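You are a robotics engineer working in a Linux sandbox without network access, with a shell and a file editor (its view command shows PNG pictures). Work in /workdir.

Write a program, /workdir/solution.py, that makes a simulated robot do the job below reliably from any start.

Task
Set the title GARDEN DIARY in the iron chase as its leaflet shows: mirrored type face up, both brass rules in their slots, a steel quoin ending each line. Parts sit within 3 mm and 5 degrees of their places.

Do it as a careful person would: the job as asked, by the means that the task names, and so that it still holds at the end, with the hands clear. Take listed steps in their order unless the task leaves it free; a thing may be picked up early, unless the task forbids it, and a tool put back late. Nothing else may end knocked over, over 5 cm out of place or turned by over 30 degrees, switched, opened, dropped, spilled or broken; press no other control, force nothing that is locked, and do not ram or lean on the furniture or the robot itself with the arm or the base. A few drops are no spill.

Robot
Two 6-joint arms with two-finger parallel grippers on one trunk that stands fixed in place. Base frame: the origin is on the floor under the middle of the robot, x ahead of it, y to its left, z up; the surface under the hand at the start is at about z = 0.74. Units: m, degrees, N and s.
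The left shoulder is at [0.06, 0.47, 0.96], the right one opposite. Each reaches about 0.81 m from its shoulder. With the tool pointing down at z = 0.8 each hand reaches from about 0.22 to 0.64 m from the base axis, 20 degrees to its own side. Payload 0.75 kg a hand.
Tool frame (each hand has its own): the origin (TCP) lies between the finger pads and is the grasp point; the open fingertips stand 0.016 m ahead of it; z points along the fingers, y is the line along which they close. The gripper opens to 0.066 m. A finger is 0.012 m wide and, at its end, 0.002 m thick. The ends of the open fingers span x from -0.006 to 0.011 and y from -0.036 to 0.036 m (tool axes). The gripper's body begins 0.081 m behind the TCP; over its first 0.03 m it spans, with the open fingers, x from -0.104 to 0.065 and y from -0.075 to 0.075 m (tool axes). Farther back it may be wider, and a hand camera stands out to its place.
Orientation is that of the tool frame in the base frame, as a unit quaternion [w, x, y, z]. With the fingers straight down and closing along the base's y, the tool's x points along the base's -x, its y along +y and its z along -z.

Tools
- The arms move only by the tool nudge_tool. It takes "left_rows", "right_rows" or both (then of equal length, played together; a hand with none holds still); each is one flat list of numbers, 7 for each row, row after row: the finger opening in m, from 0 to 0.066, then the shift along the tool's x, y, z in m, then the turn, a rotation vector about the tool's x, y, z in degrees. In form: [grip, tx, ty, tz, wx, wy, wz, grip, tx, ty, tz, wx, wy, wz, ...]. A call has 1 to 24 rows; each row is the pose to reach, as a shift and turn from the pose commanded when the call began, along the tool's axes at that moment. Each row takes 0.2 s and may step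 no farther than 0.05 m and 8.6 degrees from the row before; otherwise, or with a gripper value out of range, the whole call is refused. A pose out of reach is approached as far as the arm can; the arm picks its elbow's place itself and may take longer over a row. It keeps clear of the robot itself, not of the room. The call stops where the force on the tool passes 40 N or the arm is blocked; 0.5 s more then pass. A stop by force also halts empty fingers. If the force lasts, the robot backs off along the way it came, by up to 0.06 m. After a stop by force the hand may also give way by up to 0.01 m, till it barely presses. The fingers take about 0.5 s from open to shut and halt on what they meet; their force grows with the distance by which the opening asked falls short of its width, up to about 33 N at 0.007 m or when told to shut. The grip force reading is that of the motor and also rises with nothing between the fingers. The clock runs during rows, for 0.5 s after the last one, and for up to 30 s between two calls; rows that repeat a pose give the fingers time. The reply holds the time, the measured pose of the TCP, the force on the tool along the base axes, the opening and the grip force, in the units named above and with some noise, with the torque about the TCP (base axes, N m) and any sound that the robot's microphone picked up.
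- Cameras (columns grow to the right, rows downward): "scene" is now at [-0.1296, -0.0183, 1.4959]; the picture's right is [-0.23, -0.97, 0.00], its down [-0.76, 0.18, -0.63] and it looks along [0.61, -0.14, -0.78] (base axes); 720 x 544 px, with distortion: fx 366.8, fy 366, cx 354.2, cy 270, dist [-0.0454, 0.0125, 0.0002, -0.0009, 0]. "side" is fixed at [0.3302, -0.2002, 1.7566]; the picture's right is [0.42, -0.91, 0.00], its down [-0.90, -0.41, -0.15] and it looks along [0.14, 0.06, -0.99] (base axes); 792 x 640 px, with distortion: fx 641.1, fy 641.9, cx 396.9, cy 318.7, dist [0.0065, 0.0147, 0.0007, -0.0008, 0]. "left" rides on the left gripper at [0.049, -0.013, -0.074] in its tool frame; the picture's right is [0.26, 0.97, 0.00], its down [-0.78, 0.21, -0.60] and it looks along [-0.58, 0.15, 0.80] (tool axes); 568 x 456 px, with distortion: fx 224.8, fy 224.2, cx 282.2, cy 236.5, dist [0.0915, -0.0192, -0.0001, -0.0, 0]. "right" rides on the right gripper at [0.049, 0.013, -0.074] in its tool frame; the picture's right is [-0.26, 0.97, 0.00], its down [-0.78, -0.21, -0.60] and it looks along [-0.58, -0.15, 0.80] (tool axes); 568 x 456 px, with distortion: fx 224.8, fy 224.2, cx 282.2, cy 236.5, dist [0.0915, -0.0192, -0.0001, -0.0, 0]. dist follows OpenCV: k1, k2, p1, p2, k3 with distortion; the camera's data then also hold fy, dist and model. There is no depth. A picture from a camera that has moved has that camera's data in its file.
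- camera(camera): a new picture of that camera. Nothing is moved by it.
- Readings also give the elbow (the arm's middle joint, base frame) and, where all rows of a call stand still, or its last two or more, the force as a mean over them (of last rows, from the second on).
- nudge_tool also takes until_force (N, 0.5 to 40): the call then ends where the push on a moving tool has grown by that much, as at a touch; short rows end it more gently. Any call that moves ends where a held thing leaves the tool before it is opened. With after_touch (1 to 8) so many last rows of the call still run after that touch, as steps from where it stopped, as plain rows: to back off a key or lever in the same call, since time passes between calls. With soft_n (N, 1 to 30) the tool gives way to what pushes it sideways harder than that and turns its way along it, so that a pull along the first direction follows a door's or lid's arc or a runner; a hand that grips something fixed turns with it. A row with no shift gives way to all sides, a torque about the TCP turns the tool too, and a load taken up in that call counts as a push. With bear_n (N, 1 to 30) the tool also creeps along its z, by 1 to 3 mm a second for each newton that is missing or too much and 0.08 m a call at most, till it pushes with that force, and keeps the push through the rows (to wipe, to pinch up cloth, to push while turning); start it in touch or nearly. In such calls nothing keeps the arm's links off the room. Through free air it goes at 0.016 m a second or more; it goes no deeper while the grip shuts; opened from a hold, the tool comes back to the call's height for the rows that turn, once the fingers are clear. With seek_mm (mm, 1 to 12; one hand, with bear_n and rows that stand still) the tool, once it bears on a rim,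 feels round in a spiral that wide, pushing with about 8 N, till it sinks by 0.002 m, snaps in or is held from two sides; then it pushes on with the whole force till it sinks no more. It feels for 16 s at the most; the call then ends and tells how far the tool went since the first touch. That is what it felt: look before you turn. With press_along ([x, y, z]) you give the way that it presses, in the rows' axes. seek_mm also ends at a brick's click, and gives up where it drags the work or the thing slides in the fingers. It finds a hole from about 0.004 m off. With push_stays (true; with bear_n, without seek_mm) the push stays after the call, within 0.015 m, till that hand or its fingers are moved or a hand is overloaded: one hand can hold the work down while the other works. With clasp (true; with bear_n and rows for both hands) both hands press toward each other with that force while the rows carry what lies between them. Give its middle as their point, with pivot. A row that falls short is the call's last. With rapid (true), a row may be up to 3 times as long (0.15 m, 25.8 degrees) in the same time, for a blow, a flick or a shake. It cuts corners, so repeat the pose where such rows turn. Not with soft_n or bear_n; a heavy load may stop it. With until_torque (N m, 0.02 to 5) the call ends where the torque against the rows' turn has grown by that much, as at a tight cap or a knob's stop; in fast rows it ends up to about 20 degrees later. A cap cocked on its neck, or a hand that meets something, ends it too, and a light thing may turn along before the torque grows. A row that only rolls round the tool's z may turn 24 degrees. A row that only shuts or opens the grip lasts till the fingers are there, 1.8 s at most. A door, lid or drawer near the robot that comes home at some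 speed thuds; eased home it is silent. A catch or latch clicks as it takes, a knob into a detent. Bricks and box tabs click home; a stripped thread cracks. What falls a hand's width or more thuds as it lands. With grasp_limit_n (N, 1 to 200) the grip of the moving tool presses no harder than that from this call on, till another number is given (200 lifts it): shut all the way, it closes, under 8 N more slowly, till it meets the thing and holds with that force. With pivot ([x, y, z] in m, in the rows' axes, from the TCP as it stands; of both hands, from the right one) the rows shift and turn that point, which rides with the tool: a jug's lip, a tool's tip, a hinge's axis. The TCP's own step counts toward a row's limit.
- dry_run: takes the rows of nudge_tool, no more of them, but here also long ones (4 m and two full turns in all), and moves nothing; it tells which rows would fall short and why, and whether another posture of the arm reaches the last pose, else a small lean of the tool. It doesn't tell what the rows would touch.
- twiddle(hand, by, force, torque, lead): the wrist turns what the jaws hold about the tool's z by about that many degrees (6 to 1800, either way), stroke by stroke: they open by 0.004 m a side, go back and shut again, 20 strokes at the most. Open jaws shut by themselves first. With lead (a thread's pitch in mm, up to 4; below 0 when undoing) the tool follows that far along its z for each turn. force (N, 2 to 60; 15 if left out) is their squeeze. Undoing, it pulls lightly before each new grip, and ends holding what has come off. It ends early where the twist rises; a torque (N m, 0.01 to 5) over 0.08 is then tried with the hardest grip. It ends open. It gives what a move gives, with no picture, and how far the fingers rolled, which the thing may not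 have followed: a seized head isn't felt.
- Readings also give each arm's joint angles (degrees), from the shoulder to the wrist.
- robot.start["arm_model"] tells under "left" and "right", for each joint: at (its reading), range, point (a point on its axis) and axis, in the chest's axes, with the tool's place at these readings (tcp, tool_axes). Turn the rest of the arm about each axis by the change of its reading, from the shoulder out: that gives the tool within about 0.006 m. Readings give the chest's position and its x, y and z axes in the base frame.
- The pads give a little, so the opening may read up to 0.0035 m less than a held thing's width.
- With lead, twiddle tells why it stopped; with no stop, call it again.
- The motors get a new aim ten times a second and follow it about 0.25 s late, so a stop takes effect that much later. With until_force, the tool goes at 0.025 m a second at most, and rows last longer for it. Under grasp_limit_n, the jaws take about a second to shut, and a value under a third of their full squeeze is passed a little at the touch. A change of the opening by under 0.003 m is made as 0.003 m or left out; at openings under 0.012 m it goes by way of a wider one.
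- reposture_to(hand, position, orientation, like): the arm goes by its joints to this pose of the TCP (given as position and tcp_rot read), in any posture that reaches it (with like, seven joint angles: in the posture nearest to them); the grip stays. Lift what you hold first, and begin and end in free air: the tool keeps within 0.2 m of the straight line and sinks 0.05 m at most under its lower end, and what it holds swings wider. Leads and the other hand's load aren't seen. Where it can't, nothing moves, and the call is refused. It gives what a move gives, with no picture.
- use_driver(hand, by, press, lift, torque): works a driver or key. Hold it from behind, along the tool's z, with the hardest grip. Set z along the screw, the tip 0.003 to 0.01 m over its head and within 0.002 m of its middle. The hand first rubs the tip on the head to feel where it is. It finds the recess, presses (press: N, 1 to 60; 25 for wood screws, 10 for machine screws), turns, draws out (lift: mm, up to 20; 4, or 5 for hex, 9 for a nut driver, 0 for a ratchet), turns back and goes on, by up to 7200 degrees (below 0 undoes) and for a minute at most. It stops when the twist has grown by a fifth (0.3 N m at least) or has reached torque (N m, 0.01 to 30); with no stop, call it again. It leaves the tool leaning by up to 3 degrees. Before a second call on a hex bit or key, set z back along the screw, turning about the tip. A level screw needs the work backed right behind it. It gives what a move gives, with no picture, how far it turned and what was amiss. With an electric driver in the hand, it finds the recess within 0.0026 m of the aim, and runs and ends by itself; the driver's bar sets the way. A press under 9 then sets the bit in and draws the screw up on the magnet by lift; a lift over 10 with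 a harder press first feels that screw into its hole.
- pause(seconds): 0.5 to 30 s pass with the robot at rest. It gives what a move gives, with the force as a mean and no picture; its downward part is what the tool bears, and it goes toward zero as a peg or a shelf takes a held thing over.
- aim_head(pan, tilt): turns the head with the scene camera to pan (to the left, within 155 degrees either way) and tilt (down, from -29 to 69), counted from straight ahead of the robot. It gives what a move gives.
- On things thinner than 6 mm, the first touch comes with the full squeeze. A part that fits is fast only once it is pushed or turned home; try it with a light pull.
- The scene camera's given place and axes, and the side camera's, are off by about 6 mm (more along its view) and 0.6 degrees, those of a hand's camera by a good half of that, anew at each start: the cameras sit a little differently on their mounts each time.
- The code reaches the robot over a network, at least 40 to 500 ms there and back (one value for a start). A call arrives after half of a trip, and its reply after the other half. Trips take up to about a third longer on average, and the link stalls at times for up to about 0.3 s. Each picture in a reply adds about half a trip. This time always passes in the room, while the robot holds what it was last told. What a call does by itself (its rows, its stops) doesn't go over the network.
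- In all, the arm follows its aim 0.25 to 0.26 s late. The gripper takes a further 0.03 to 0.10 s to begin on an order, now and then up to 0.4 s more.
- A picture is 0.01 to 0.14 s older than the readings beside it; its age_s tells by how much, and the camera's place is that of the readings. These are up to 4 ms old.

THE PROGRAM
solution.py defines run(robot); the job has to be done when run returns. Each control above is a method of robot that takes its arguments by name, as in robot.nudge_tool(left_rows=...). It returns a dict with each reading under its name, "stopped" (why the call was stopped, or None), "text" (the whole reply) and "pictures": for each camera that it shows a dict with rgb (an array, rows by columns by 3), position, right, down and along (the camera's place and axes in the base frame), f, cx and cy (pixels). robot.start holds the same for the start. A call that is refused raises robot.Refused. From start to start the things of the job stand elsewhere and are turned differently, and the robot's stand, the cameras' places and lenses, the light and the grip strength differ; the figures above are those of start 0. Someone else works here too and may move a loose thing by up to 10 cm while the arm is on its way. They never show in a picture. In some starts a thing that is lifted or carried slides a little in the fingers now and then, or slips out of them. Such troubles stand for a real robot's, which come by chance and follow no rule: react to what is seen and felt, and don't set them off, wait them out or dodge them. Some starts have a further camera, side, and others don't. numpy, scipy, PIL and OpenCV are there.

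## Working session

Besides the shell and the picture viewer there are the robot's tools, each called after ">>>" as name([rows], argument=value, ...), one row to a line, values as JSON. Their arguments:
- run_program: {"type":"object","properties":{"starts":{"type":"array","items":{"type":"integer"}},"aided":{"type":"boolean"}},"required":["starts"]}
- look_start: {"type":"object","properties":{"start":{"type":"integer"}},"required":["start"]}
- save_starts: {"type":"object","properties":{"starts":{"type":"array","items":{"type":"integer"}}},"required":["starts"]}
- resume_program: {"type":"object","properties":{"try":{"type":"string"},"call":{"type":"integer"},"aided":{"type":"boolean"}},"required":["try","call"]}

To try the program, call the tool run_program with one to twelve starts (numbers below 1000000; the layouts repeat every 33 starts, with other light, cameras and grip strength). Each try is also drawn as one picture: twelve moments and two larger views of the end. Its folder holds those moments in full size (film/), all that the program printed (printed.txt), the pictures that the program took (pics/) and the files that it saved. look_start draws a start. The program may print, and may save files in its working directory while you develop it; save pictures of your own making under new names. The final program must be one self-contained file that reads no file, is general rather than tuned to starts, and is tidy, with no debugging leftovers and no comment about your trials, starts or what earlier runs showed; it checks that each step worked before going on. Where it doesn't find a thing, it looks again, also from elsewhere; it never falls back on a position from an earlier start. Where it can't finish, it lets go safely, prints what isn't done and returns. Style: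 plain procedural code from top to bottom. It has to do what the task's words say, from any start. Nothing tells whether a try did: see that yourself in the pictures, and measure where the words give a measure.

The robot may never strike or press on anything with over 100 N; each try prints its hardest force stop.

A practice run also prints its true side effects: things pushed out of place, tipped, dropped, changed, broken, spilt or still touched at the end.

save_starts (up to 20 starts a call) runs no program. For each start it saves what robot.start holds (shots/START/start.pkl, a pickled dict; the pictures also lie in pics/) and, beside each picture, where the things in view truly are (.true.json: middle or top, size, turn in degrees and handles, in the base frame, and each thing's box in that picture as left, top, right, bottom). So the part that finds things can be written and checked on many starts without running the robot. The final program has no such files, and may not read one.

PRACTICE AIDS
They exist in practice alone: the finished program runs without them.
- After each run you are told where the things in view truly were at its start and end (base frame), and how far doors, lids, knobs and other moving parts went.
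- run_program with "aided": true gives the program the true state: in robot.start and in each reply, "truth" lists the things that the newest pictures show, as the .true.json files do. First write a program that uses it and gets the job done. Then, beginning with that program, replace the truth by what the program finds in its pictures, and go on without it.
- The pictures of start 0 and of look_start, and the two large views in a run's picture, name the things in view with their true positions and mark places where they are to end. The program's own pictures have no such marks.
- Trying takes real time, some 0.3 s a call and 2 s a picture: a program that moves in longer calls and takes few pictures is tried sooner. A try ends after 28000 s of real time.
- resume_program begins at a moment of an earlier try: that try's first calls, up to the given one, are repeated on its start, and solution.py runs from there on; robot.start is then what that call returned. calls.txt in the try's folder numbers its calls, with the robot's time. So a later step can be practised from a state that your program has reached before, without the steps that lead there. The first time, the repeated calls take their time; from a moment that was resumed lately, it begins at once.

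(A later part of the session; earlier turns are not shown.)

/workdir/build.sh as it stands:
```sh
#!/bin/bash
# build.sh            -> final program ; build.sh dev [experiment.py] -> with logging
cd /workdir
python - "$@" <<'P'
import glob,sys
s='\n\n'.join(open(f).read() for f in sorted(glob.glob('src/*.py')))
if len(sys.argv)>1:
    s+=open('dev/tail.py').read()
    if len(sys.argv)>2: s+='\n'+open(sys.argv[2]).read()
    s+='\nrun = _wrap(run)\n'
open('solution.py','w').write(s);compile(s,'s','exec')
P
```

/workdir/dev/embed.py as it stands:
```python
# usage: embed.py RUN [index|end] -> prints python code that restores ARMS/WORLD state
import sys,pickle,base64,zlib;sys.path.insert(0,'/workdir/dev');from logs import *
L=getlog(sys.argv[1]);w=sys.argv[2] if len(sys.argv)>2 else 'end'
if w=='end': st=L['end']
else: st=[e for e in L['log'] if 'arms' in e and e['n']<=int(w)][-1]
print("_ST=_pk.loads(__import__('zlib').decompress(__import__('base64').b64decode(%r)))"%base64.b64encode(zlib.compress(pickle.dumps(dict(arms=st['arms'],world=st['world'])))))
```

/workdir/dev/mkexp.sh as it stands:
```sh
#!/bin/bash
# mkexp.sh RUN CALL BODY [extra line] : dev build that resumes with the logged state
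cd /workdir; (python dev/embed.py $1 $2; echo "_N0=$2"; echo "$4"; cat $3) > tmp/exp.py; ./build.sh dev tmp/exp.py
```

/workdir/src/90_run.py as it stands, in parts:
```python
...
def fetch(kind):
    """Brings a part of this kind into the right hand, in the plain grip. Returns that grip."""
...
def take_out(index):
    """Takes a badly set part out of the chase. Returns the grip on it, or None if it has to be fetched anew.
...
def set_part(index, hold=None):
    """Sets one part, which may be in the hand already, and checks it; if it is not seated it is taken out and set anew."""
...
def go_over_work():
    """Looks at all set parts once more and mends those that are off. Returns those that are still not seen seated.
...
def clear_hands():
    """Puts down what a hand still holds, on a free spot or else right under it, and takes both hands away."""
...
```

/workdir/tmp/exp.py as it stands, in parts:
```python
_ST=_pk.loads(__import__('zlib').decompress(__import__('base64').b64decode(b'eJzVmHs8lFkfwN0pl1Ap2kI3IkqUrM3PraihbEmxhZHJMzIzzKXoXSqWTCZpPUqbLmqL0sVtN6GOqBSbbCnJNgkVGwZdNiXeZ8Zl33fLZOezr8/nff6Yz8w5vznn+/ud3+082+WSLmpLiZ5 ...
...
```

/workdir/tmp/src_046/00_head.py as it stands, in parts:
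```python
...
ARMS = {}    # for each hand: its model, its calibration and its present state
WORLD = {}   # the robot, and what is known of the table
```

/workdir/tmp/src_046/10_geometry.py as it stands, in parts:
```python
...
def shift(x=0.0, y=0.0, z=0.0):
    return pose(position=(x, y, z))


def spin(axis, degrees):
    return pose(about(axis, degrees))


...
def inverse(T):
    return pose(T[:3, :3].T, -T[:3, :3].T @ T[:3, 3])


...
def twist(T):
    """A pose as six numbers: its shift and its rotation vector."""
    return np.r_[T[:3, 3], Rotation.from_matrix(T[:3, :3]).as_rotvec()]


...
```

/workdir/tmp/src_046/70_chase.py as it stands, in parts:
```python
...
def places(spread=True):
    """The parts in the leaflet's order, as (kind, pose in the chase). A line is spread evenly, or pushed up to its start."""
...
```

```bash
cd /workdir && cat src/40_arm.py src/60_handling.py
```

```text
# ---------------------------------------------------------------- the arms

JOINTS = [0, 1, 3, 4, 5, 6]   # the six real ones among the seven readings


def camera_pose(picture):
    return pose(squared_up(np.array([picture["right"], picture["down"], picture["along"]]).T), picture["position"])


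def set_up_arm(start, hand):
    model = start["arm_model"][hand]
    chest = pose(squared_up(np.array(start["chest axes"]).T), start["chest position"])
    axes = np.array(model["axis"])[JOINTS] @ chest[:3, :3].T
    zero = np.radians(model["at"])[JOINTS]
    home = chest @ pose(squared_up(np.array(model["tool_axes"]).T), model["tcp"])
    mount = inverse(home) @ camera_pose(start["pictures"][hand])
    ARMS[hand] = dict(points=apply(chest, np.array(model["point"])[JOINTS]), zero=zero, home=home,
                      axes=axes / np.linalg.norm(axes, axis=1, keepdims=True), given_mount=mount,
                      mount=mount, offsets=np.zeros(6), sense=np.sign(axes[0, 2]), q=zero, aim=home,
                      opening=OPEN, gap=start[hand + "_finger_gap"], load=None)


def forward(arm, q):
    """The tool's pose at the joint angles q, and its Jacobian."""
    T, axes, points = np.eye(4), [], []
    for axis, point, angle in zip(arm["axes"], arm["points"], q - arm["zero"]):
        axes.append(T[:3, :3] @ axis)
        points.append(apply(T, point))
        rotation = turn(axis * angle)
        T = T @ pose(rotation, point - rotation @ point)
    T = T @ arm["home"]
    return T, np.vstack([np.cross(axes, T[:3, 3] - np.array(points)).T, np.array(axes).T])


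def backward(arm, T, q):
    """The joint angles near q that bring the tool to T, or as near as they can."""
    for _ in range(25):
        here, jacobian = forward(arm, q)
        miss = np.r_[T[:3, 3] - here[:3, 3], Rotation.from_matrix(T[:3, :3] @ here[:3, :3].T).as_rotvec()]
        if np.abs(miss).max() < 1e-6:
            break
        step = np.linalg.solve(jacobian.T @ jacobian + 1e-6 * np.eye(6), jacobian.T @ miss)
        q = q + step * min(1, 0.4 / np.abs(step).max())
        q[2] = max(q[2], 0.3)
    return q


def tool_pose(hand):
    """Where the tool truly is."""
    arm = ARMS[hand]
    return forward(arm, arm["q"] + arm["offsets"])[0]


def from_shoulder(hand, point):
    """Distance and bearing of a point from a shoulder, seen from above."""
    x, y = np.asarray(point)[:2] - ARMS[hand]["points"][0, :2]
    return np.hypot(x, y), np.degrees(np.arctan2(y, x))


def posture(hand, T):
    """The joint readings at which the tool is truly at T, with the elbow up."""
    arm = ARMS[hand]
    bearing = from_shoulder(hand, T[:3, 3])[1]
    usual = [arm["sense"] * bearing, 35, 70, 0, 75, arm["sense"] * (bearing - yaw_of(T @ DOWN))]
    q = backward(arm, T, np.radians(usual)) - arm["offsets"]
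    q[5] = wrap(q[5], 2 * np.pi)
    return q


def clear_of_room(T):
    """Whether a hand at this pose keeps off the wall and off the robot's slab."""
    fingers = [finger_points(piece, side, 0.05) for piece in (FINGER_END, FINGER_ROOT, KNUCKLE) for side in (-1, 1)]
    x, y, z = apply(T, np.vstack([*fingers, CAMERA_BROW, HAND_BODY])).T
    return y.min() > WORLD["wall"] + 0.025 and not np.any((x < SLAB[0]) & (SLAB[1] < z) & (z < SLAB[2]))


def reachable(hand, T, spare=0.0):
    """Whether the arm takes this pose freely and well inside its joints' ranges; spare is a further margin in degrees."""
    arm = ARMS[hand]
    if from_shoulder(hand, T[:3, 3] - 0.2 * T[:3, 2])[0] > 0.62 or not clear_of_room(T):
        return False
    q = posture(hand, T)
    met = np.linalg.norm(forward(arm, q + arm["offsets"])[0][:3, 3] - T[:3, 3]) < 1e-3
    _, shoulder, elbow, twisted, bent, rolled = np.degrees(q)
    return bool(met and shoulder < 67 - spare and 34 + 2 * spare < elbow < 150 and abs(twisted) < 100
                and 15 < bent < 122 and abs(rolled) < 171 - 2 * spare)


def lag_limits(hand, q):
    """How far the joints rest from their aims: after turning forward, and after turning back."""
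    reach = from_shoulder(hand, forward(ARMS[hand], q)[0][:3, 3])[0]
    return np.radians([[-0.18, 0.35, -0.3, -0.2, -0.25, -0.25], [0.18, 0.4 + 3.3 * reach, 0.45, 0.2, 0.25, 0.3]])


def take_readings(reply):
    for hand, arm in ARMS.items():
        w, x, y, z = reply[hand + "_tcp_rot"]
        read = pose(Rotation.from_quat([x, y, z, w]).as_matrix(), reply[hand + "_position"])
        arm["q"] = backward(arm, read, np.radians(reply[hand + "_joint angles"])[JOINTS])
        arm["gap"] = reply[hand + "_finger_gap"]


def send(hand, aims):
    """Plays the motors' aims as rows. Returns whether all of them ran."""
    arm = ARMS[hand]
    steps, last = [], arm["aim"]
    for aim in aims:
        step = twist(inverse(last) @ aim)
        count = int(max(np.linalg.norm(step[:3]) / 0.048, np.linalg.norm(step[3:]) / np.radians(8.2))) + 1
        steps += [last @ untwist(step * (i + 1) / count) for i in range(count)]
        last = aim
    for first in range(0, len(steps), 20):
        chunk = steps[first:first + 20]
        rows = [[arm["opening"], *twist(inverse(arm["aim"]) @ aim) * np.repeat([1, 180 / np.pi], 3)] for aim in chunk]
        reply = WORLD["robot"].nudge_tool(**{hand + "_rows": np.ravel(rows).tolist()})
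        take_readings(reply)
        arm["aim"] = chunk[-1]
        if reply["stopped"] or "short by" in reply["text"]:
            arm["aim"] = forward(arm, arm["q"])[0]
            return False
    return True


def line_to(hand, begin, target, stride):
    """Postures along a straight line from the posture begin to a true pose, the wrist's joints turning evenly."""
    arm = ARMS[hand]
    begin, end = begin + arm["offsets"], posture(hand, target) + arm["offsets"]
    stages = [forward(arm, q)[0] for q in np.linspace(begin, end, 5)]
    swing = sum(np.linalg.norm(twist(inverse(a) @ b)[3:]) for a, b in zip(stages, stages[1:]))
    origin, goal = stages[0][:3, 3], target[:3, 3]
    count = int(max(np.linalg.norm(goal - origin) / stride, np.degrees(swing) / 7.6)) + 1
    return [backward(arm, pose(forward(arm, q)[0][:3, :3], position), q) - arm["offsets"]
            for q, position in zip(np.linspace(begin, end, count + 1), np.linspace(origin, goal, count + 1))][1:]


def move(hand, *targets, opening=None, stride=0.035, dwell=0):
    """Takes the tool through the true poses given, leading each joint by its friction. Returns whether it ran on."""
    arm = ARMS[hand]
    if opening is not None:
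        arm["opening"] = float(np.clip(opening, 0, OPEN))
    path = [arm["q"]]
    for target in targets:
        path += line_to(hand, path[-1], target, stride)
    led = np.ptp(path, axis=0) > np.radians(0.1)
    lag, aims = arm["q"] - backward(arm, arm["aim"], arm["q"]), []
    for before, q in zip(path, path[1:]):
        lag = np.clip(lag - 25 * (q - before) * led, *lag_limits(hand, q))
        aims.append(forward(arm, q - lag)[0])
    aims = aims or [arm["aim"]]
    return send(hand, aims + aims[-1:] * dwell)


def off_by(hand, T):
    """How far the tool is from a pose, a degree counted as 1.2 mm."""
    miss = twist(inverse(T) @ tool_pose(hand))
    return max(np.linalg.norm(miss[:3]), 0.07 * np.linalg.norm(miss[3:]))


def learn_aim(hand, T):
    """After a move through free air to T: what it missed by tells where the motors truly aim."""
    arm = ARMS[hand]
    miss = arm["q"] - posture(hand, T)
    arm["aim"] = forward(arm, backward(arm, arm["aim"], arm["q"]) + miss - 0.4 * np.clip(miss, -0.01, 0.01))[0]


def settle(hand, T, tolerance):
    """Brings the tool to rest at T, each time from above, so that friction acts alike. Returns whether it is there."""
    for _ in range(4):
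        if not move(hand, *(shift(z=z) @ T for z in (0.02, 0.02, 0.015, 0.01, 0.006, 0.003, 0))) or off_by(hand, T) > 0.007:
            return False
        learn_aim(hand, T)
        if off_by(hand, T) < tolerance:
            break
    return off_by(hand, T) < 2 * tolerance


def lifted(T):
    """A pose raised, if need be, to the height at which the fingers pass over everything on the table."""
    return shift(z=max(0, CARRY + 0.0004 * (180 - lean_of(T)) - apply(T, PINCH)[2])) @ T


def travel(hand, T, opening=None):
    """Goes up, over and down to a pose in free air, once the other hand is aside. Returns whether it got there."""
    if WORLD["working"] not in (hand, None):
        park(WORLD["working"], ASIDE)
    WORLD["working"] = hand
    for _ in range(3):
        up, over = lifted(tool_pose(hand)), lifted(T)
        if not move(hand, up, up, over, over, T, opening=opening, dwell=1):
            return False
        learn_aim(hand, T)
        if off_by(hand, T) < 0.012:
            return True
    return False


def park(hand, place=PARK):
    travel(hand, shift(*place[hand]) @ DOWN)
    WORLD["working"] = None


# ---------------------------------------------------------------- the cameras

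def look(camera):
    """A new picture, with the camera's best known pose T and the pixels that show the room."""
    view = dict(WORLD["robot"].camera(camera=camera)["pictures"][camera], camera=camera)
    view["image"] = view["rgb"].astype(np.float32)
    if camera in ARMS:
        arm = ARMS[camera]
        arm["q"] = view["q"] = backward(arm, camera_pose(view) @ inverse(arm["given_mount"]), arm["q"])
        view["gap"] = arm["gap"]
        return aligned(view)
    return dict(view, T=camera_pose(view), open=np.ones(view["rgb"].shape[:2], np.uint8))


def aligned(view):
    """A hand's picture under the arm's present calibration."""
    arm = ARMS[view["camera"]]
    return dict(view, T=forward(arm, view["q"] + arm["offsets"])[0] @ arm["mount"],
                open=past_fingers(view, arm["mount"], view["gap"], 2))


def measure_mount(views):
    """Finds the camera's place on its hand from the outline of the fingers. Returns whether that outline was met."""
    arm, view = ARMS[views[0]["camera"]], views[0]
    light = np.log(cv2.GaussianBlur(np.max([v["image"].max(2) for v in views], 0), (0, 0), 0.7) + 40)
    points, ahead, inside = [], [], []
    for side in (-1, 1):
        corners = finger_points(FINGER_END, side, view["gap"])
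        for a, b, shares in ((0, 1, np.linspace(0.05, 0.92, 10)), (1, 2, np.linspace(0.25, 0.75, 6)), (4, 3, np.linspace(0.3, 0.92, 10))):
            points += [corners[a] + share * (corners[b] - corners[a]) for share in shares]
            ahead += [corners[a] + (share + 0.01) * (corners[b] - corners[a]) for share in shares]
            inside += [corners.mean(0)] * len(shares)

    def pixels(error, points):
        return project(view, apply(inverse(arm["given_mount"] @ untwist(error)), points))

    def outward(error):
        at = pixels(error, points)
        normals = (pixels(error, ahead) - at) @ [[0, 1], [-1, 0]]
        return at, normals * (np.sign(((at - pixels(error, inside)) * normals).sum(1)) / np.linalg.norm(normals, axis=1))[:, None]

    def contrast(error):
        at, normals = outward(error)
        return np.diff(sample(light, at[:, None] + np.array([-4, 4])[:, None] * normals[:, None])).sum()

    error = max((np.r_[offset, 0, 0, 0] for offset in itertools.product(np.arange(-0.016, 0.017, 0.002), repeat=3)), key=contrast)
    leeway = np.array([0.003, 0.003, 0.005, 0.005, 0.005, 0.005])
    for reach in (12, 8, 5, 3):
        at, normals = outward(error)
        steps = np.arange(-reach, reach + 0.1, 0.25)
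        slope = gaussian_filter1d(sample(light, at[:, None] + steps[None, :, None] * normals[:, None]), 2, axis=1, order=1)
        found = at + steps[slope.argmax(1), None] * normals
        error = least_squares(lambda e: np.r_[((pixels(e, points) - found) * normals).sum(1), e / leeway], error,
                              x_scale=leeway, loss="cauchy", f_scale=max(1, reach / 4)).x
    met = np.mean(np.abs(((pixels(error, points) - found) * normals).sum(1)) < 1) > 0.75
    if met:
        arm["mount"] = arm["given_mount"] @ untwist(error)
    return met


def calibrate(hand, sightings):
    """Fits the joints' zero errors so that each upright landmark stands at one place in all pictures.

    A sighting is (view, fit, name of the landmark, height of its foot). Returns the typical miss in metres."""
    arm = ARMS[hand]
    names = sorted({name for _, _, name, _ in sightings})
    first = {name: view["T"] @ fit["T"] for view, fit, name, _ in sightings}
    floor = np.diag(np.square([0.0004] * 3 + [0.004] * 3))
    weights = [np.linalg.cholesky(np.linalg.inv(4 * np.linalg.inv(fit["information"] + np.eye(6)) + floor)).T
               for _, fit, _, _ in sightings]

    def misses(x):
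        mount = arm["mount"] @ untwist(x[6:12])
        cameras = {id(view): view for view, _, _, _ in sightings}
        cameras = {key: forward(arm, view["q"] + x[:6])[0] @ mount for key, view in cameras.items()}
        places = dict(zip(names, x[12:].reshape(-1, 3)))
        return [twist(inverse(cameras[id(view)] @ fit["T"]) @ flat(*places[name][:2], z, np.degrees(places[name][2])))
                for view, fit, name, z in sightings]

    leeway = np.r_[np.radians([2.5] * 6), 0.0004, 0.0004, 0.0006, 0.004, 0.004, 0.004]
    x = np.r_[arm["offsets"], np.zeros(6), np.ravel([[*first[name][:2, 3], np.radians(yaw_of(first[name]))] for name in names])]
    for loss in ("soft_l1", "cauchy"):
        x = least_squares(lambda x: np.r_[np.ravel([w @ m for w, m in zip(weights, misses(x))]), x[:12] / leeway], x,
                          loss=loss, f_scale=2.0, x_scale="jac", max_nfev=30).x
    typical = np.median(np.linalg.norm(np.array(misses(x))[:, :2], axis=1))
    arm["offsets"], arm["mount"] = x[:6], arm["mount"] @ untwist(x[6:12])
    return typical
# ---------------------------------------------------------------- taking parts up and putting them down

def grip(kind, quarters=0, lean=0.0):
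    """The tool's pose in the frame of a part that it holds: so many quarter turns round it, the camera's side leant down."""
    if kind == "fallen rule":   # low down, and off its middle to leave room for the other hand
        return spin("z", 90 * quarters) @ shift(-0.016, 0, 0.001) @ DOWN @ spin("y", -lean) @ shift(*-PINCH)
    back = 0.7 * max(0.0, 0.0095 - SIZE[kind][0] / 2) * (quarters % 2 == 0)
    return shift(-back, 0, min(GRIP_HEIGHT, SIZE[kind][2] - 0.0074)) @ spin("z", 90 * quarters) @ DOWN @ spin("y", -lean) @ shift(*-PINCH)


def width_held(kind, hold):
    return np.abs(hold[:3, 1]) @ SIZE[kind]


def outline(half, spacing=0.006):
    """Points round a rectangle of the given half sizes."""
    corners = np.array([[1, 1, 0], [-1, 1, 0], [-1, -1, 0], [1, -1, 0]]) * [*half[:2], 0]
    return np.vstack([np.linspace(a, b, int(np.linalg.norm(b - a) / spacing) + 2) for a, b in zip(corners, np.roll(corners, 1, 0))])


def clearance(points, T, half):
    """The least distance of points from a rectangle, seen from above; negative if one lies inside."""
    beyond = np.abs((points[:, :2] - T[:2, 3]) @ T[:2, :2]) - np.asarray(half)[:2]
    return np.min(np.linalg.norm(np.maximum(beyond, 0), axis=1) + np.minimum(beyond.max(1), 0), initial=1.0)


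def footprints(*but):
    """The loose parts as rectangles."""
    return [(part["T"], np.array(SIZE[part["kind"]]) / 2) for part in WORLD["loose"] if not any(part is other for other in but)]


def hand_room(T, opening, things):
    """How far the open fingers and the camera at the pose T stay from rectangles that are as high as type."""
    edges = np.vstack([np.linspace(FINGER_END[a], FINGER_END[b], 6) for a, b in ((1, 0), (3, 4), (1, 3))])
    points = apply(T, np.vstack([CAMERA_BROW, *(finger_points(edges, side, opening) for side in (-1, 1))]))
    points = points[points[:, 2] < TABLE + 0.034]
    return min((clearance(points, *rectangle) for rectangle in things), default=1.0)


def room_beside(parts, T, opening):
    return hand_room(T, opening, footprints(*parts) + [(WORLD["chase"], OUTER)])


def easiest_grasp(parts, ignoring=()):
    """The easiest way for either hand to take one of these parts, or None.

    The plain grasp is the one in which parts are set. Others come in leant or askew, and the jaws turn the part straight."""
    ways = [(-100, "right", number, 0, 0, 0, 1) for number in range(len(parts))]
    for number, part in enumerate(parts):
        short = part["kind"] not in RULES
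        ways += [(abs(lean) + 2.5 * abs(skew) + 8 * (quarters % 2) - 20 * spare + 35 * (hand == "left"),
                  hand, number, quarters, lean, skew, spare)
                 for hand in HANDS for quarters in range(0, 4, 2 - short) for lean in (0, 10, -10, 20, -20, 30, -30, 40, 45)
                 for skew in (0, 12, -12, 24, -24)[:1 + 4 * short] for spare in (1, -1.5) if lean >= 0 or part["kind"] != "fallen rule"]
    for cost, hand, number, quarters, lean, skew, spare in sorted(ways):
        part = parts[number]
        hold = grip(part["kind"], quarters, lean)
        T = part["T"] @ spin("z", skew) @ hold
        if reachable(hand, T, spare) and reachable(hand, lifted(T), spare):
            span = width_held(part["kind"], spin("z", skew) @ hold)
            for opening in (span + 0.018, span + 0.011):
                if room_beside([part, *ignoring], T, opening) > 0.003:
                    return dict(hand=hand, part=part, hold=hold, T=T, opening=opening, plain=cost == -100)
    return None


def take(hand, part, T, hold):
    """Lowers the open hand round a part and shuts it. Returns the grip as it truly is, or None if the hand stays empty."""
    opening = ARMS[hand]["opening"]
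    T = shift(z=max(0, ground_at(T[:3, 3])[0] - 0.001 - apply(T, PINCH)[2])) @ T
    if not (move(hand, shift(z=0.024) @ T) and settle(hand, T, 0.002)):
        return None
    truly = inverse(T @ inverse(hold)) @ tool_pose(hand)
    if not shut_on(hand, part["kind"], hold):
        move(hand, opening=opening)
        return None
    forget(part)
    return centred(truly, hold)


def pick(grasp):
    """Takes a part after a last look at it; if it is not there as known, notes what is. Returns the grip, or None."""
    hand, part, hold, T, opening = (grasp[key] for key in ("hand", "part", "hold", "T", "opening"))
    kind, from_part = part["kind"], inverse(part["T"]) @ T
    for rise in np.array([1, 2]) * HOVER + HOVER * (kind in RULES):
        hover = shift(*0.025 * (kind in RULES) * T[:2, 0], rise) @ T
        if not travel(hand, hover if reachable(hand, hover) else shift(z=HOVER) @ T, opening):
            return None
        view = look(hand)
        if seen := [(other, view["T"] @ fit["T"]) for other, fit in parts_in(view, kinds_with(family(kind)), near=part)]:
            break
    else:
        WORLD["missed"].append(part)
    fresh = note_part(*seen[0]) if seen else None
    forget(part)
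    if fresh is None or fresh["kind"] != kind:
        note_parts_in(view, family(kind))
        return None
    T = fresh["T"] @ from_part
    if abs(wrap(yaw_of(fresh["T"]) - yaw_of(part["T"]))) > 10 or not reachable(hand, T, -2) or room_beside([fresh], T, opening) < 0.001:
        return None
    return take(hand, fresh, T, hold)


def centred(truly, hold):
    """A grip once the jaws have shut: they leave the part its errors along and round the line between them only."""
    miss = twist(inverse(hold) @ truly)
    return hold @ untwist(miss * [1, 0, 1, 0, 1, 0])


def laden(hand):
    return ARMS[hand]["opening"] == 0 and ARMS[hand]["gap"] > 0.004


def holds(hand, kind, hold):
    return -0.0045 < ARMS[hand]["gap"] - width_held(kind, hold) < 0.002


def shut_on(hand, kind, hold):
    """Shuts the fingers. Returns whether they hold the part."""
    move(hand, opening=0)
    ARMS[hand]["load"] = kind, hold
    return holds(hand, kind, hold)


def free_spot(hand, kind, hold, takings, shunned):
    """A pose on the bare table where a hand can put a part down and the right hand can take it in one of these grips, or None."""
    half = np.array(SIZE[kind][:2]) / 2 + (0, 0.016)
    things = footprints() + [(WORLD["chase"], OUTER)] + [(tray, np.array(TRAY) / 2) for tray in WORLD["trays"].values()]
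    things += [(T, (0.02, 0.02)) for T in shunned]
    for taking in takings:
        spots = []
        for x, y, yaw in itertools.product(np.arange(0.26, 0.46, 0.015), np.arange(-0.45, 0.2, 0.015), range(-180, 180, 30)):
            T = flat(x, y, TABLE, yaw)
            reaches = [from_shoulder(h, apply(T @ g, (0, 0, -0.2)))[0] for h, g in ((hand, hold), ("right", taking))]
            if max(reaches) < 0.58:
                points = apply(T, outline(half, 0.015))
                room = min(points[:, 0].min() - TABLE_EDGE, *(clearance(points, *thing) for thing in things))
                spots.append((max(*reaches, 0.5) - 3 * min(room, 0.025) + 1e-5 * abs(yaw), room, x, y, yaw))
        for _, room, x, y, yaw in sorted(spots):
            T = flat(x, y, TABLE, yaw)
            if (room > 0.006 and reachable(hand, shift(-0.008) @ T @ hold, 2) and reachable("right", shift(-0.008) @ T @ taking, 4)
                    and all(room_beside([], T @ way, width_held(kind, way) + 0.016) > 0.005 for way in (hold, taking))):
                return T
    return None


def put_down(hand, kind, hold, takings=()):
    """Stands a held part on a free spot of the table and lets go of it there. Returns it, or None if it has slipped out.

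    Unless other grips are named, the right hand is to take it next, as nearly in the plain grip as there is room for."""
    takings = takings or [grip(kind, 0, lean) for lean in (0, 10, 20, 30) if lean == 0 or hand == "left"]
    tried = []
    while laden(hand):
        spot = free_spot(hand, kind, hold, takings, tried) if len(tried) < 5 else None
        if spot is None:
            raise Trouble("there is no free spot on the table")
        tried.append(spot)
        T = spot @ hold
        lowered = travel(hand, shift(z=0.03) @ T) and laden(hand) and move(hand, shift(z=-0.006) @ T, stride=0.008)
        if lowered and laden(hand) and tool_pose(hand)[2, 3] < T[2, 3] + 0.009:
            here = tool_pose(hand)
            move(hand, here, opening=ARMS[hand]["gap"] + 0.017)
            move(hand, lifted(here), stride=0.02)
            return note_part(kind, upright(here @ inverse(hold)))
    return None
```

```bash
cd /workdir && cat > tmp/ride_body.py <<'E'
def run(robot):
    ARMS.update(_ST['arms']); WORLD.update(_ST['world']); WORLD.update(robot=robot)
    try:
        for du, pitch in _WRONG:
            hold = fetch('rule')
            print('ROUND', robot.n, du, pitch)
            set_part(_INDEX, shift(du / 1000) @ spin('y', pitch) @ hold)
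            print('  set', robot.n, twist(inverse(places()[_INDEX][1]) @ WORLD['set'][_INDEX])[:3] * 1000)
            if (du, pitch) != _WRONG[-1]:
                take_out(_INDEX)
        for index in range(len(places())):
            if index not in WORLD['set']: set_part(index)
        print('undone', go_over_work())
    except Trouble as t: print('TROUBLE', t)
    clear_hands()
E
dev/mkexp.sh 048_start432 369 tmp/ride_body.py '_INDEX=14; _WRONG=[(8,0),(-8,0),(14,0),(0,4),(0,-4),(-14,0)]'; sed -n 366,372p runs/048_start432/calls.txt | cut -c1-200
```

```text
366 840.1 s nudge_tool
367 841.6 s nudge_tool
368 844.0 s nudge_tool
369 844.1 s camera
370 848.2 s nudge_tool
371 853.0 s nudge_tool
372 855.4 s nudge_tool
```

>>> resume_program(try="048_start432", call=369)

```text
start 432: the program ran to its end; ended at 1794 s after 468 calls; force stops 0; side effects: none; picture: runs/049_start432/film.png
truly, at the start (base frame, m): iron chase middle [0.652, -0.099, 0.748], turned -7.0 degrees; letter g type middle [0.494, 0.134, 0.756], turned -94.0 degrees; letter a type middle [0.573, -0.295, 0.756], turned -120.0 degrees; letter r type middle [0.563, 0.08, 0.756], turned -96.0 degrees; letter d type middle [0.613, -0.372, 0.756], turned -109.0 degrees; letter e type middle [0.426, 0.187, 0.756], turned -86.0 degrees; letter n type middle [0.489, -0.316, 0.756], turned -115.0 degrees; leaf ornament middle [0.467, -0.366, 0.756], turned -121.0 degrees; letter d type middle [0.427, 0.079, 0.756], turned -90.0 degrees; letter i type middle [0.635, -0.323, 0.756], turned -110.0 degrees; letter a type middle [0.494, 0.188, 0.756], turned -88.0 degrees; letter r type middle [0.529, -0.394, 0.756], turned -116.0 degrees; letter y type middle [0.426, 0.133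, 0.756], turned -89.0 degrees; leaf ornament middle [0.551, -0.344, 0.756], turned -116.0 degrees; brass rule middle [0.529, -0.448, 0.756], turned -24.0 degrees; steel quoin middle [0.495, 0.08, 0.755], turned -93.0 degrees
truly, at the end (base frame, m): iron chase middle [0.442, -0.13, 0.748], turned -12.0 degrees; letter g type middle [0.516, -0.118, 0.758], turned -12.0 degrees; letter a type middle [0.491, -0.113, 0.758], turned -12.0 degrees; letter r type middle [0.428, -0.156, 0.758], turned -12.0 degrees; letter d type middle [0.446, -0.104, 0.758], turned -12.0 degrees; letter e type middle [0.426, -0.099, 0.758], turned -12.0 degrees; letter n type middle [0.402, -0.094, 0.758], turned -12.0 degrees; leaf ornament middle [0.508, -0.173, 0.758], turned -12.0 degrees; letter d type middle [0.489, -0.168, 0.758], turned -12.0 degrees; letter i type middle [0.471, -0.165, 0.758], turned -12.0 degrees; letter a type middle [0.451, -0.161, 0.758], turned -12.0 degrees; letter r type middle [0.467, -0.108, 0.758], turned -12.0 degrees; letter y type middle [0.405, -0.151, 0.758], turned -13.0 degrees; leaf ornament middle [0.386, -0.146, 0.758], turned -13.0 degrees; brass rule middle [0.455, -0.07, 0.758], turned -12.0 degrees; steel quoin middle [0.367, -0.142, 0.757], turned -12.0 degrees
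ROUND 387 8 0
  set 402 [0. 0. 0.]
ROUND 415 -8 0
  set 432 [0. 0. 0.]
ROUND 447 14 0
  set 495 [0. 0. 0.]
ROUND 510 0 4
  set 524 [0. 0. 0.]
ROUND 537 0 -4
  set 549 [0. 0. 0.]
STOPPED 554 stopped in row 4 (right hand): the held thing left the tool; the commanded pose is now the measured one
ROUND 676 -14 0
STOPPED 677 stopped in row 4 (right hand): the held thing left the tool; the commanded pose is now the measured one
  set 726 [0. 0. 0.]
undone []
calls 837 pics 114 real 769 cpu 83
```

```bash
cd /workdir && export OPENBLAS_NUM_THREADS=1; python tmp/ri.py 049; python dev/sum.py 049 | head -40
```

```text
049 432 yaw -12 [14@398 u-5.8 z-5.2 p0.4 r47] seen u0.4 z-3.2 p-1.7; [14@428 u6.3 z-2.4 p-0.2 r47] seen u0.1 z-3.9 p-1.6; [14@460 u3.0 z0.0 p-0.3 r48] seen u3.5 z2.5 p-5.2; None seen u2.5 z8.2 p-4.6; [14@491 u-0.3 z-2.8 p-0.3 r47] seen u0.1 z-3.8 p-1.5; [14@520 u-2.0 z-4.7 p0.1 r47] seen u0.0 z-3.2 p-1.2; [14@545 u-0.3 z-3.8 p-0.1 r47] seen u0.0 z-3.6 p-1.5; [14@722 u-1.0 z-3.7 p0.1 r47] seen u0.1 z-3.7 p-1.4;
049_start432 391 fc(448,-132); 419 fc(448,-132); 451 fc(447,-132); 464 seat14 [ 3.5 -0.3  2.5  0.  -5.2 -0. ]; 466 seat14 None; 468 seat14 [ 2.5  0.9  8.2 -0.1 -4.6  0.1]; 554 STOP(the held thing left th); 609 search rule 27v; 611 fc(447,-133); 642 nopick rule; 664 hand_over left; 677 STOP(the held thing left th); 677 ins14 x0 False; 681 search rule 2v; 703 hand_over left; 813 mend12; 820 mend11; 830 mend5
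```

View /workdir/runs/049_start432/film.png

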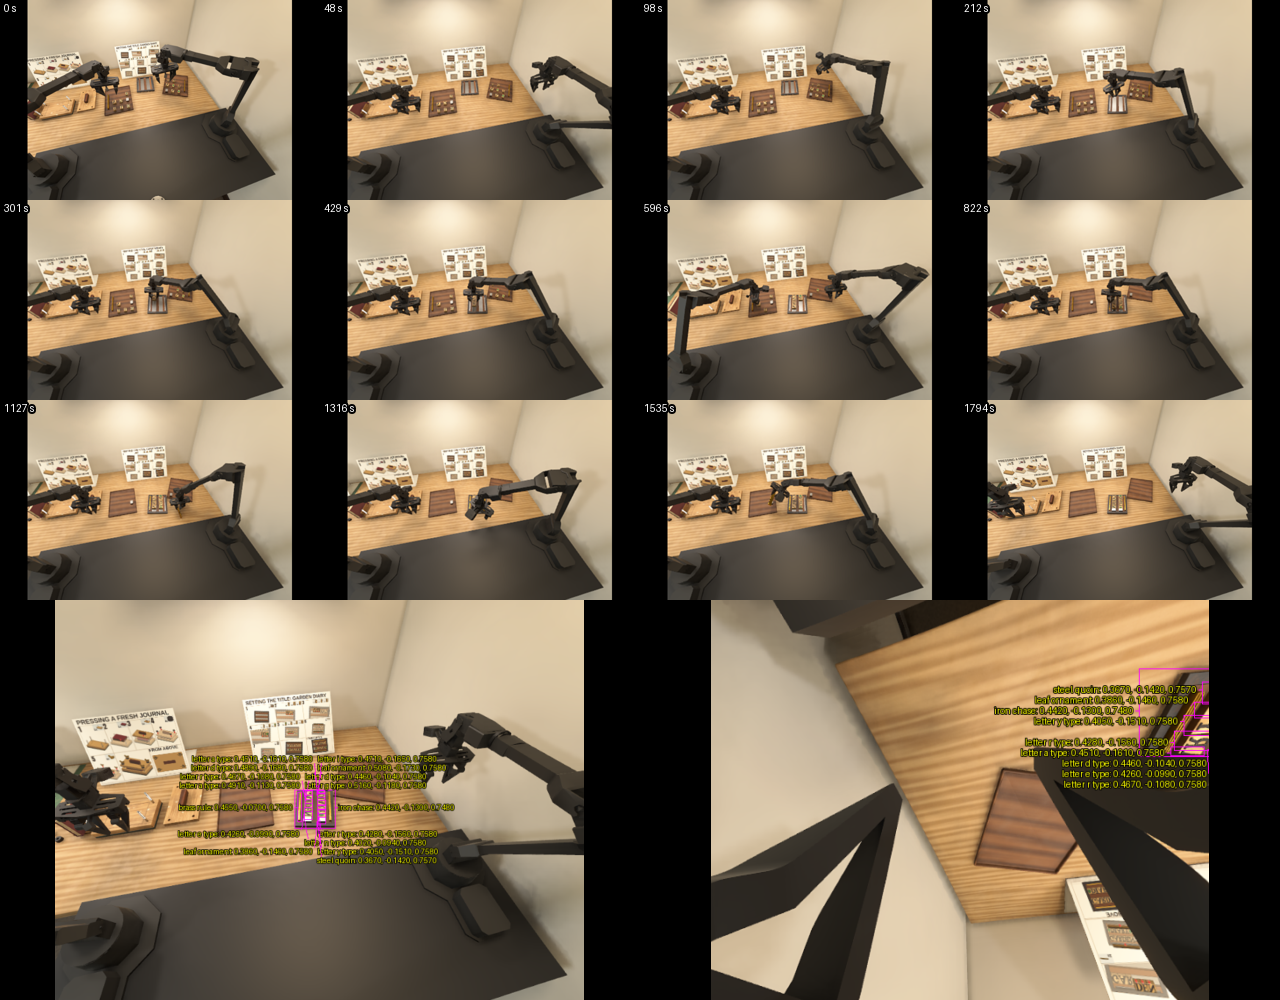

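```bash
cd /workdir && ./build.sh && cp solution.py tmp/final_050.py && rm -rf tmp/src_050 && cp -r src tmp/src_050 && wc solution.py && tail -5 solution.py && python -m pyflakes solution.py 2>&1 | head; grep -n "open(\|pickle\|truth" solution.py; diff tmp/final_046.py solution.py
```

```text
 1759 12078 89515 solution.py
    clear_hands()
    if undone:
        print("Not set, or not seen seated:", ", ".join(f"{places()[index][0]} (part {index + 1})" for index in undone))
    else:
        print("All parts are set.")
python3.13: No module named pyflakes
1444c1444
<         if height < 0.002 and abs(along) < 0.0055 and holds("right", kind, hold):
---
>         if height < 0.002 and abs(along) < (0.013 if kind == "rule" else 0.0055) and holds("right", kind, hold):
1488,1489c1488,1492
<     """Shuts the right hand on a part that stands in the chase. Returns the grip, or None if the hand stays empty."""
<     kind, stood = places()[index][0], WORLD["set"][index]
---
>     """Shuts the right hand on a part that stands in the chase. Returns the grip, or None if the hand stays empty.
> 
>     A rule's height shows badly in a picture, so it is gripped as low as if it were seated."""
>     kind, place = places()[index]
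>     stood = place if kind == "rule" else WORLD["set"][index]
1650a1654,1667
> def take_out(index):
>     """Takes a badly set part out of the chase. Returns the grip on it, or None if it has to be fetched anew.
> 
>     A rule is put down on the table, because the camera can't measure it between the fingers."""
>     kind, hold = places()[index][0], grip_again(index)
>     del WORLD["set"][index]
>     if hold is not None and kind != "rule":
>         return hold
>     if hold is not None:
>         put_down("right", kind, hold)
>     look_for_missing(kind, "right")
>     return None
> 
> 
1660,1661c1677
<             hold = grip_again(index)
<             del WORLD["set"][index]
---
>             hold = take_out(index)
1674,1676c1690,1693
<     """Slides and presses a set type to its place; a rule or a quoin is taken out and set anew."""
<     (kind, place), hold = places()[index], grip_again(index)
<     if kind in GLYPHS and hold is not None:
---
>     """Slides and presses a set type to its place; what can't be mended so is taken out and set anew."""
>     kind, place = places()[index]
>     hold = grip_again(index) if kind in GLYPHS else None
>     if hold is not None:
1680,1682c1697,1698
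<     else:
<         del WORLD["set"][index]
<         set_part(index, hold)
---
>     elif not check_seat(index):
>         set_part(index, take_out(index))
```

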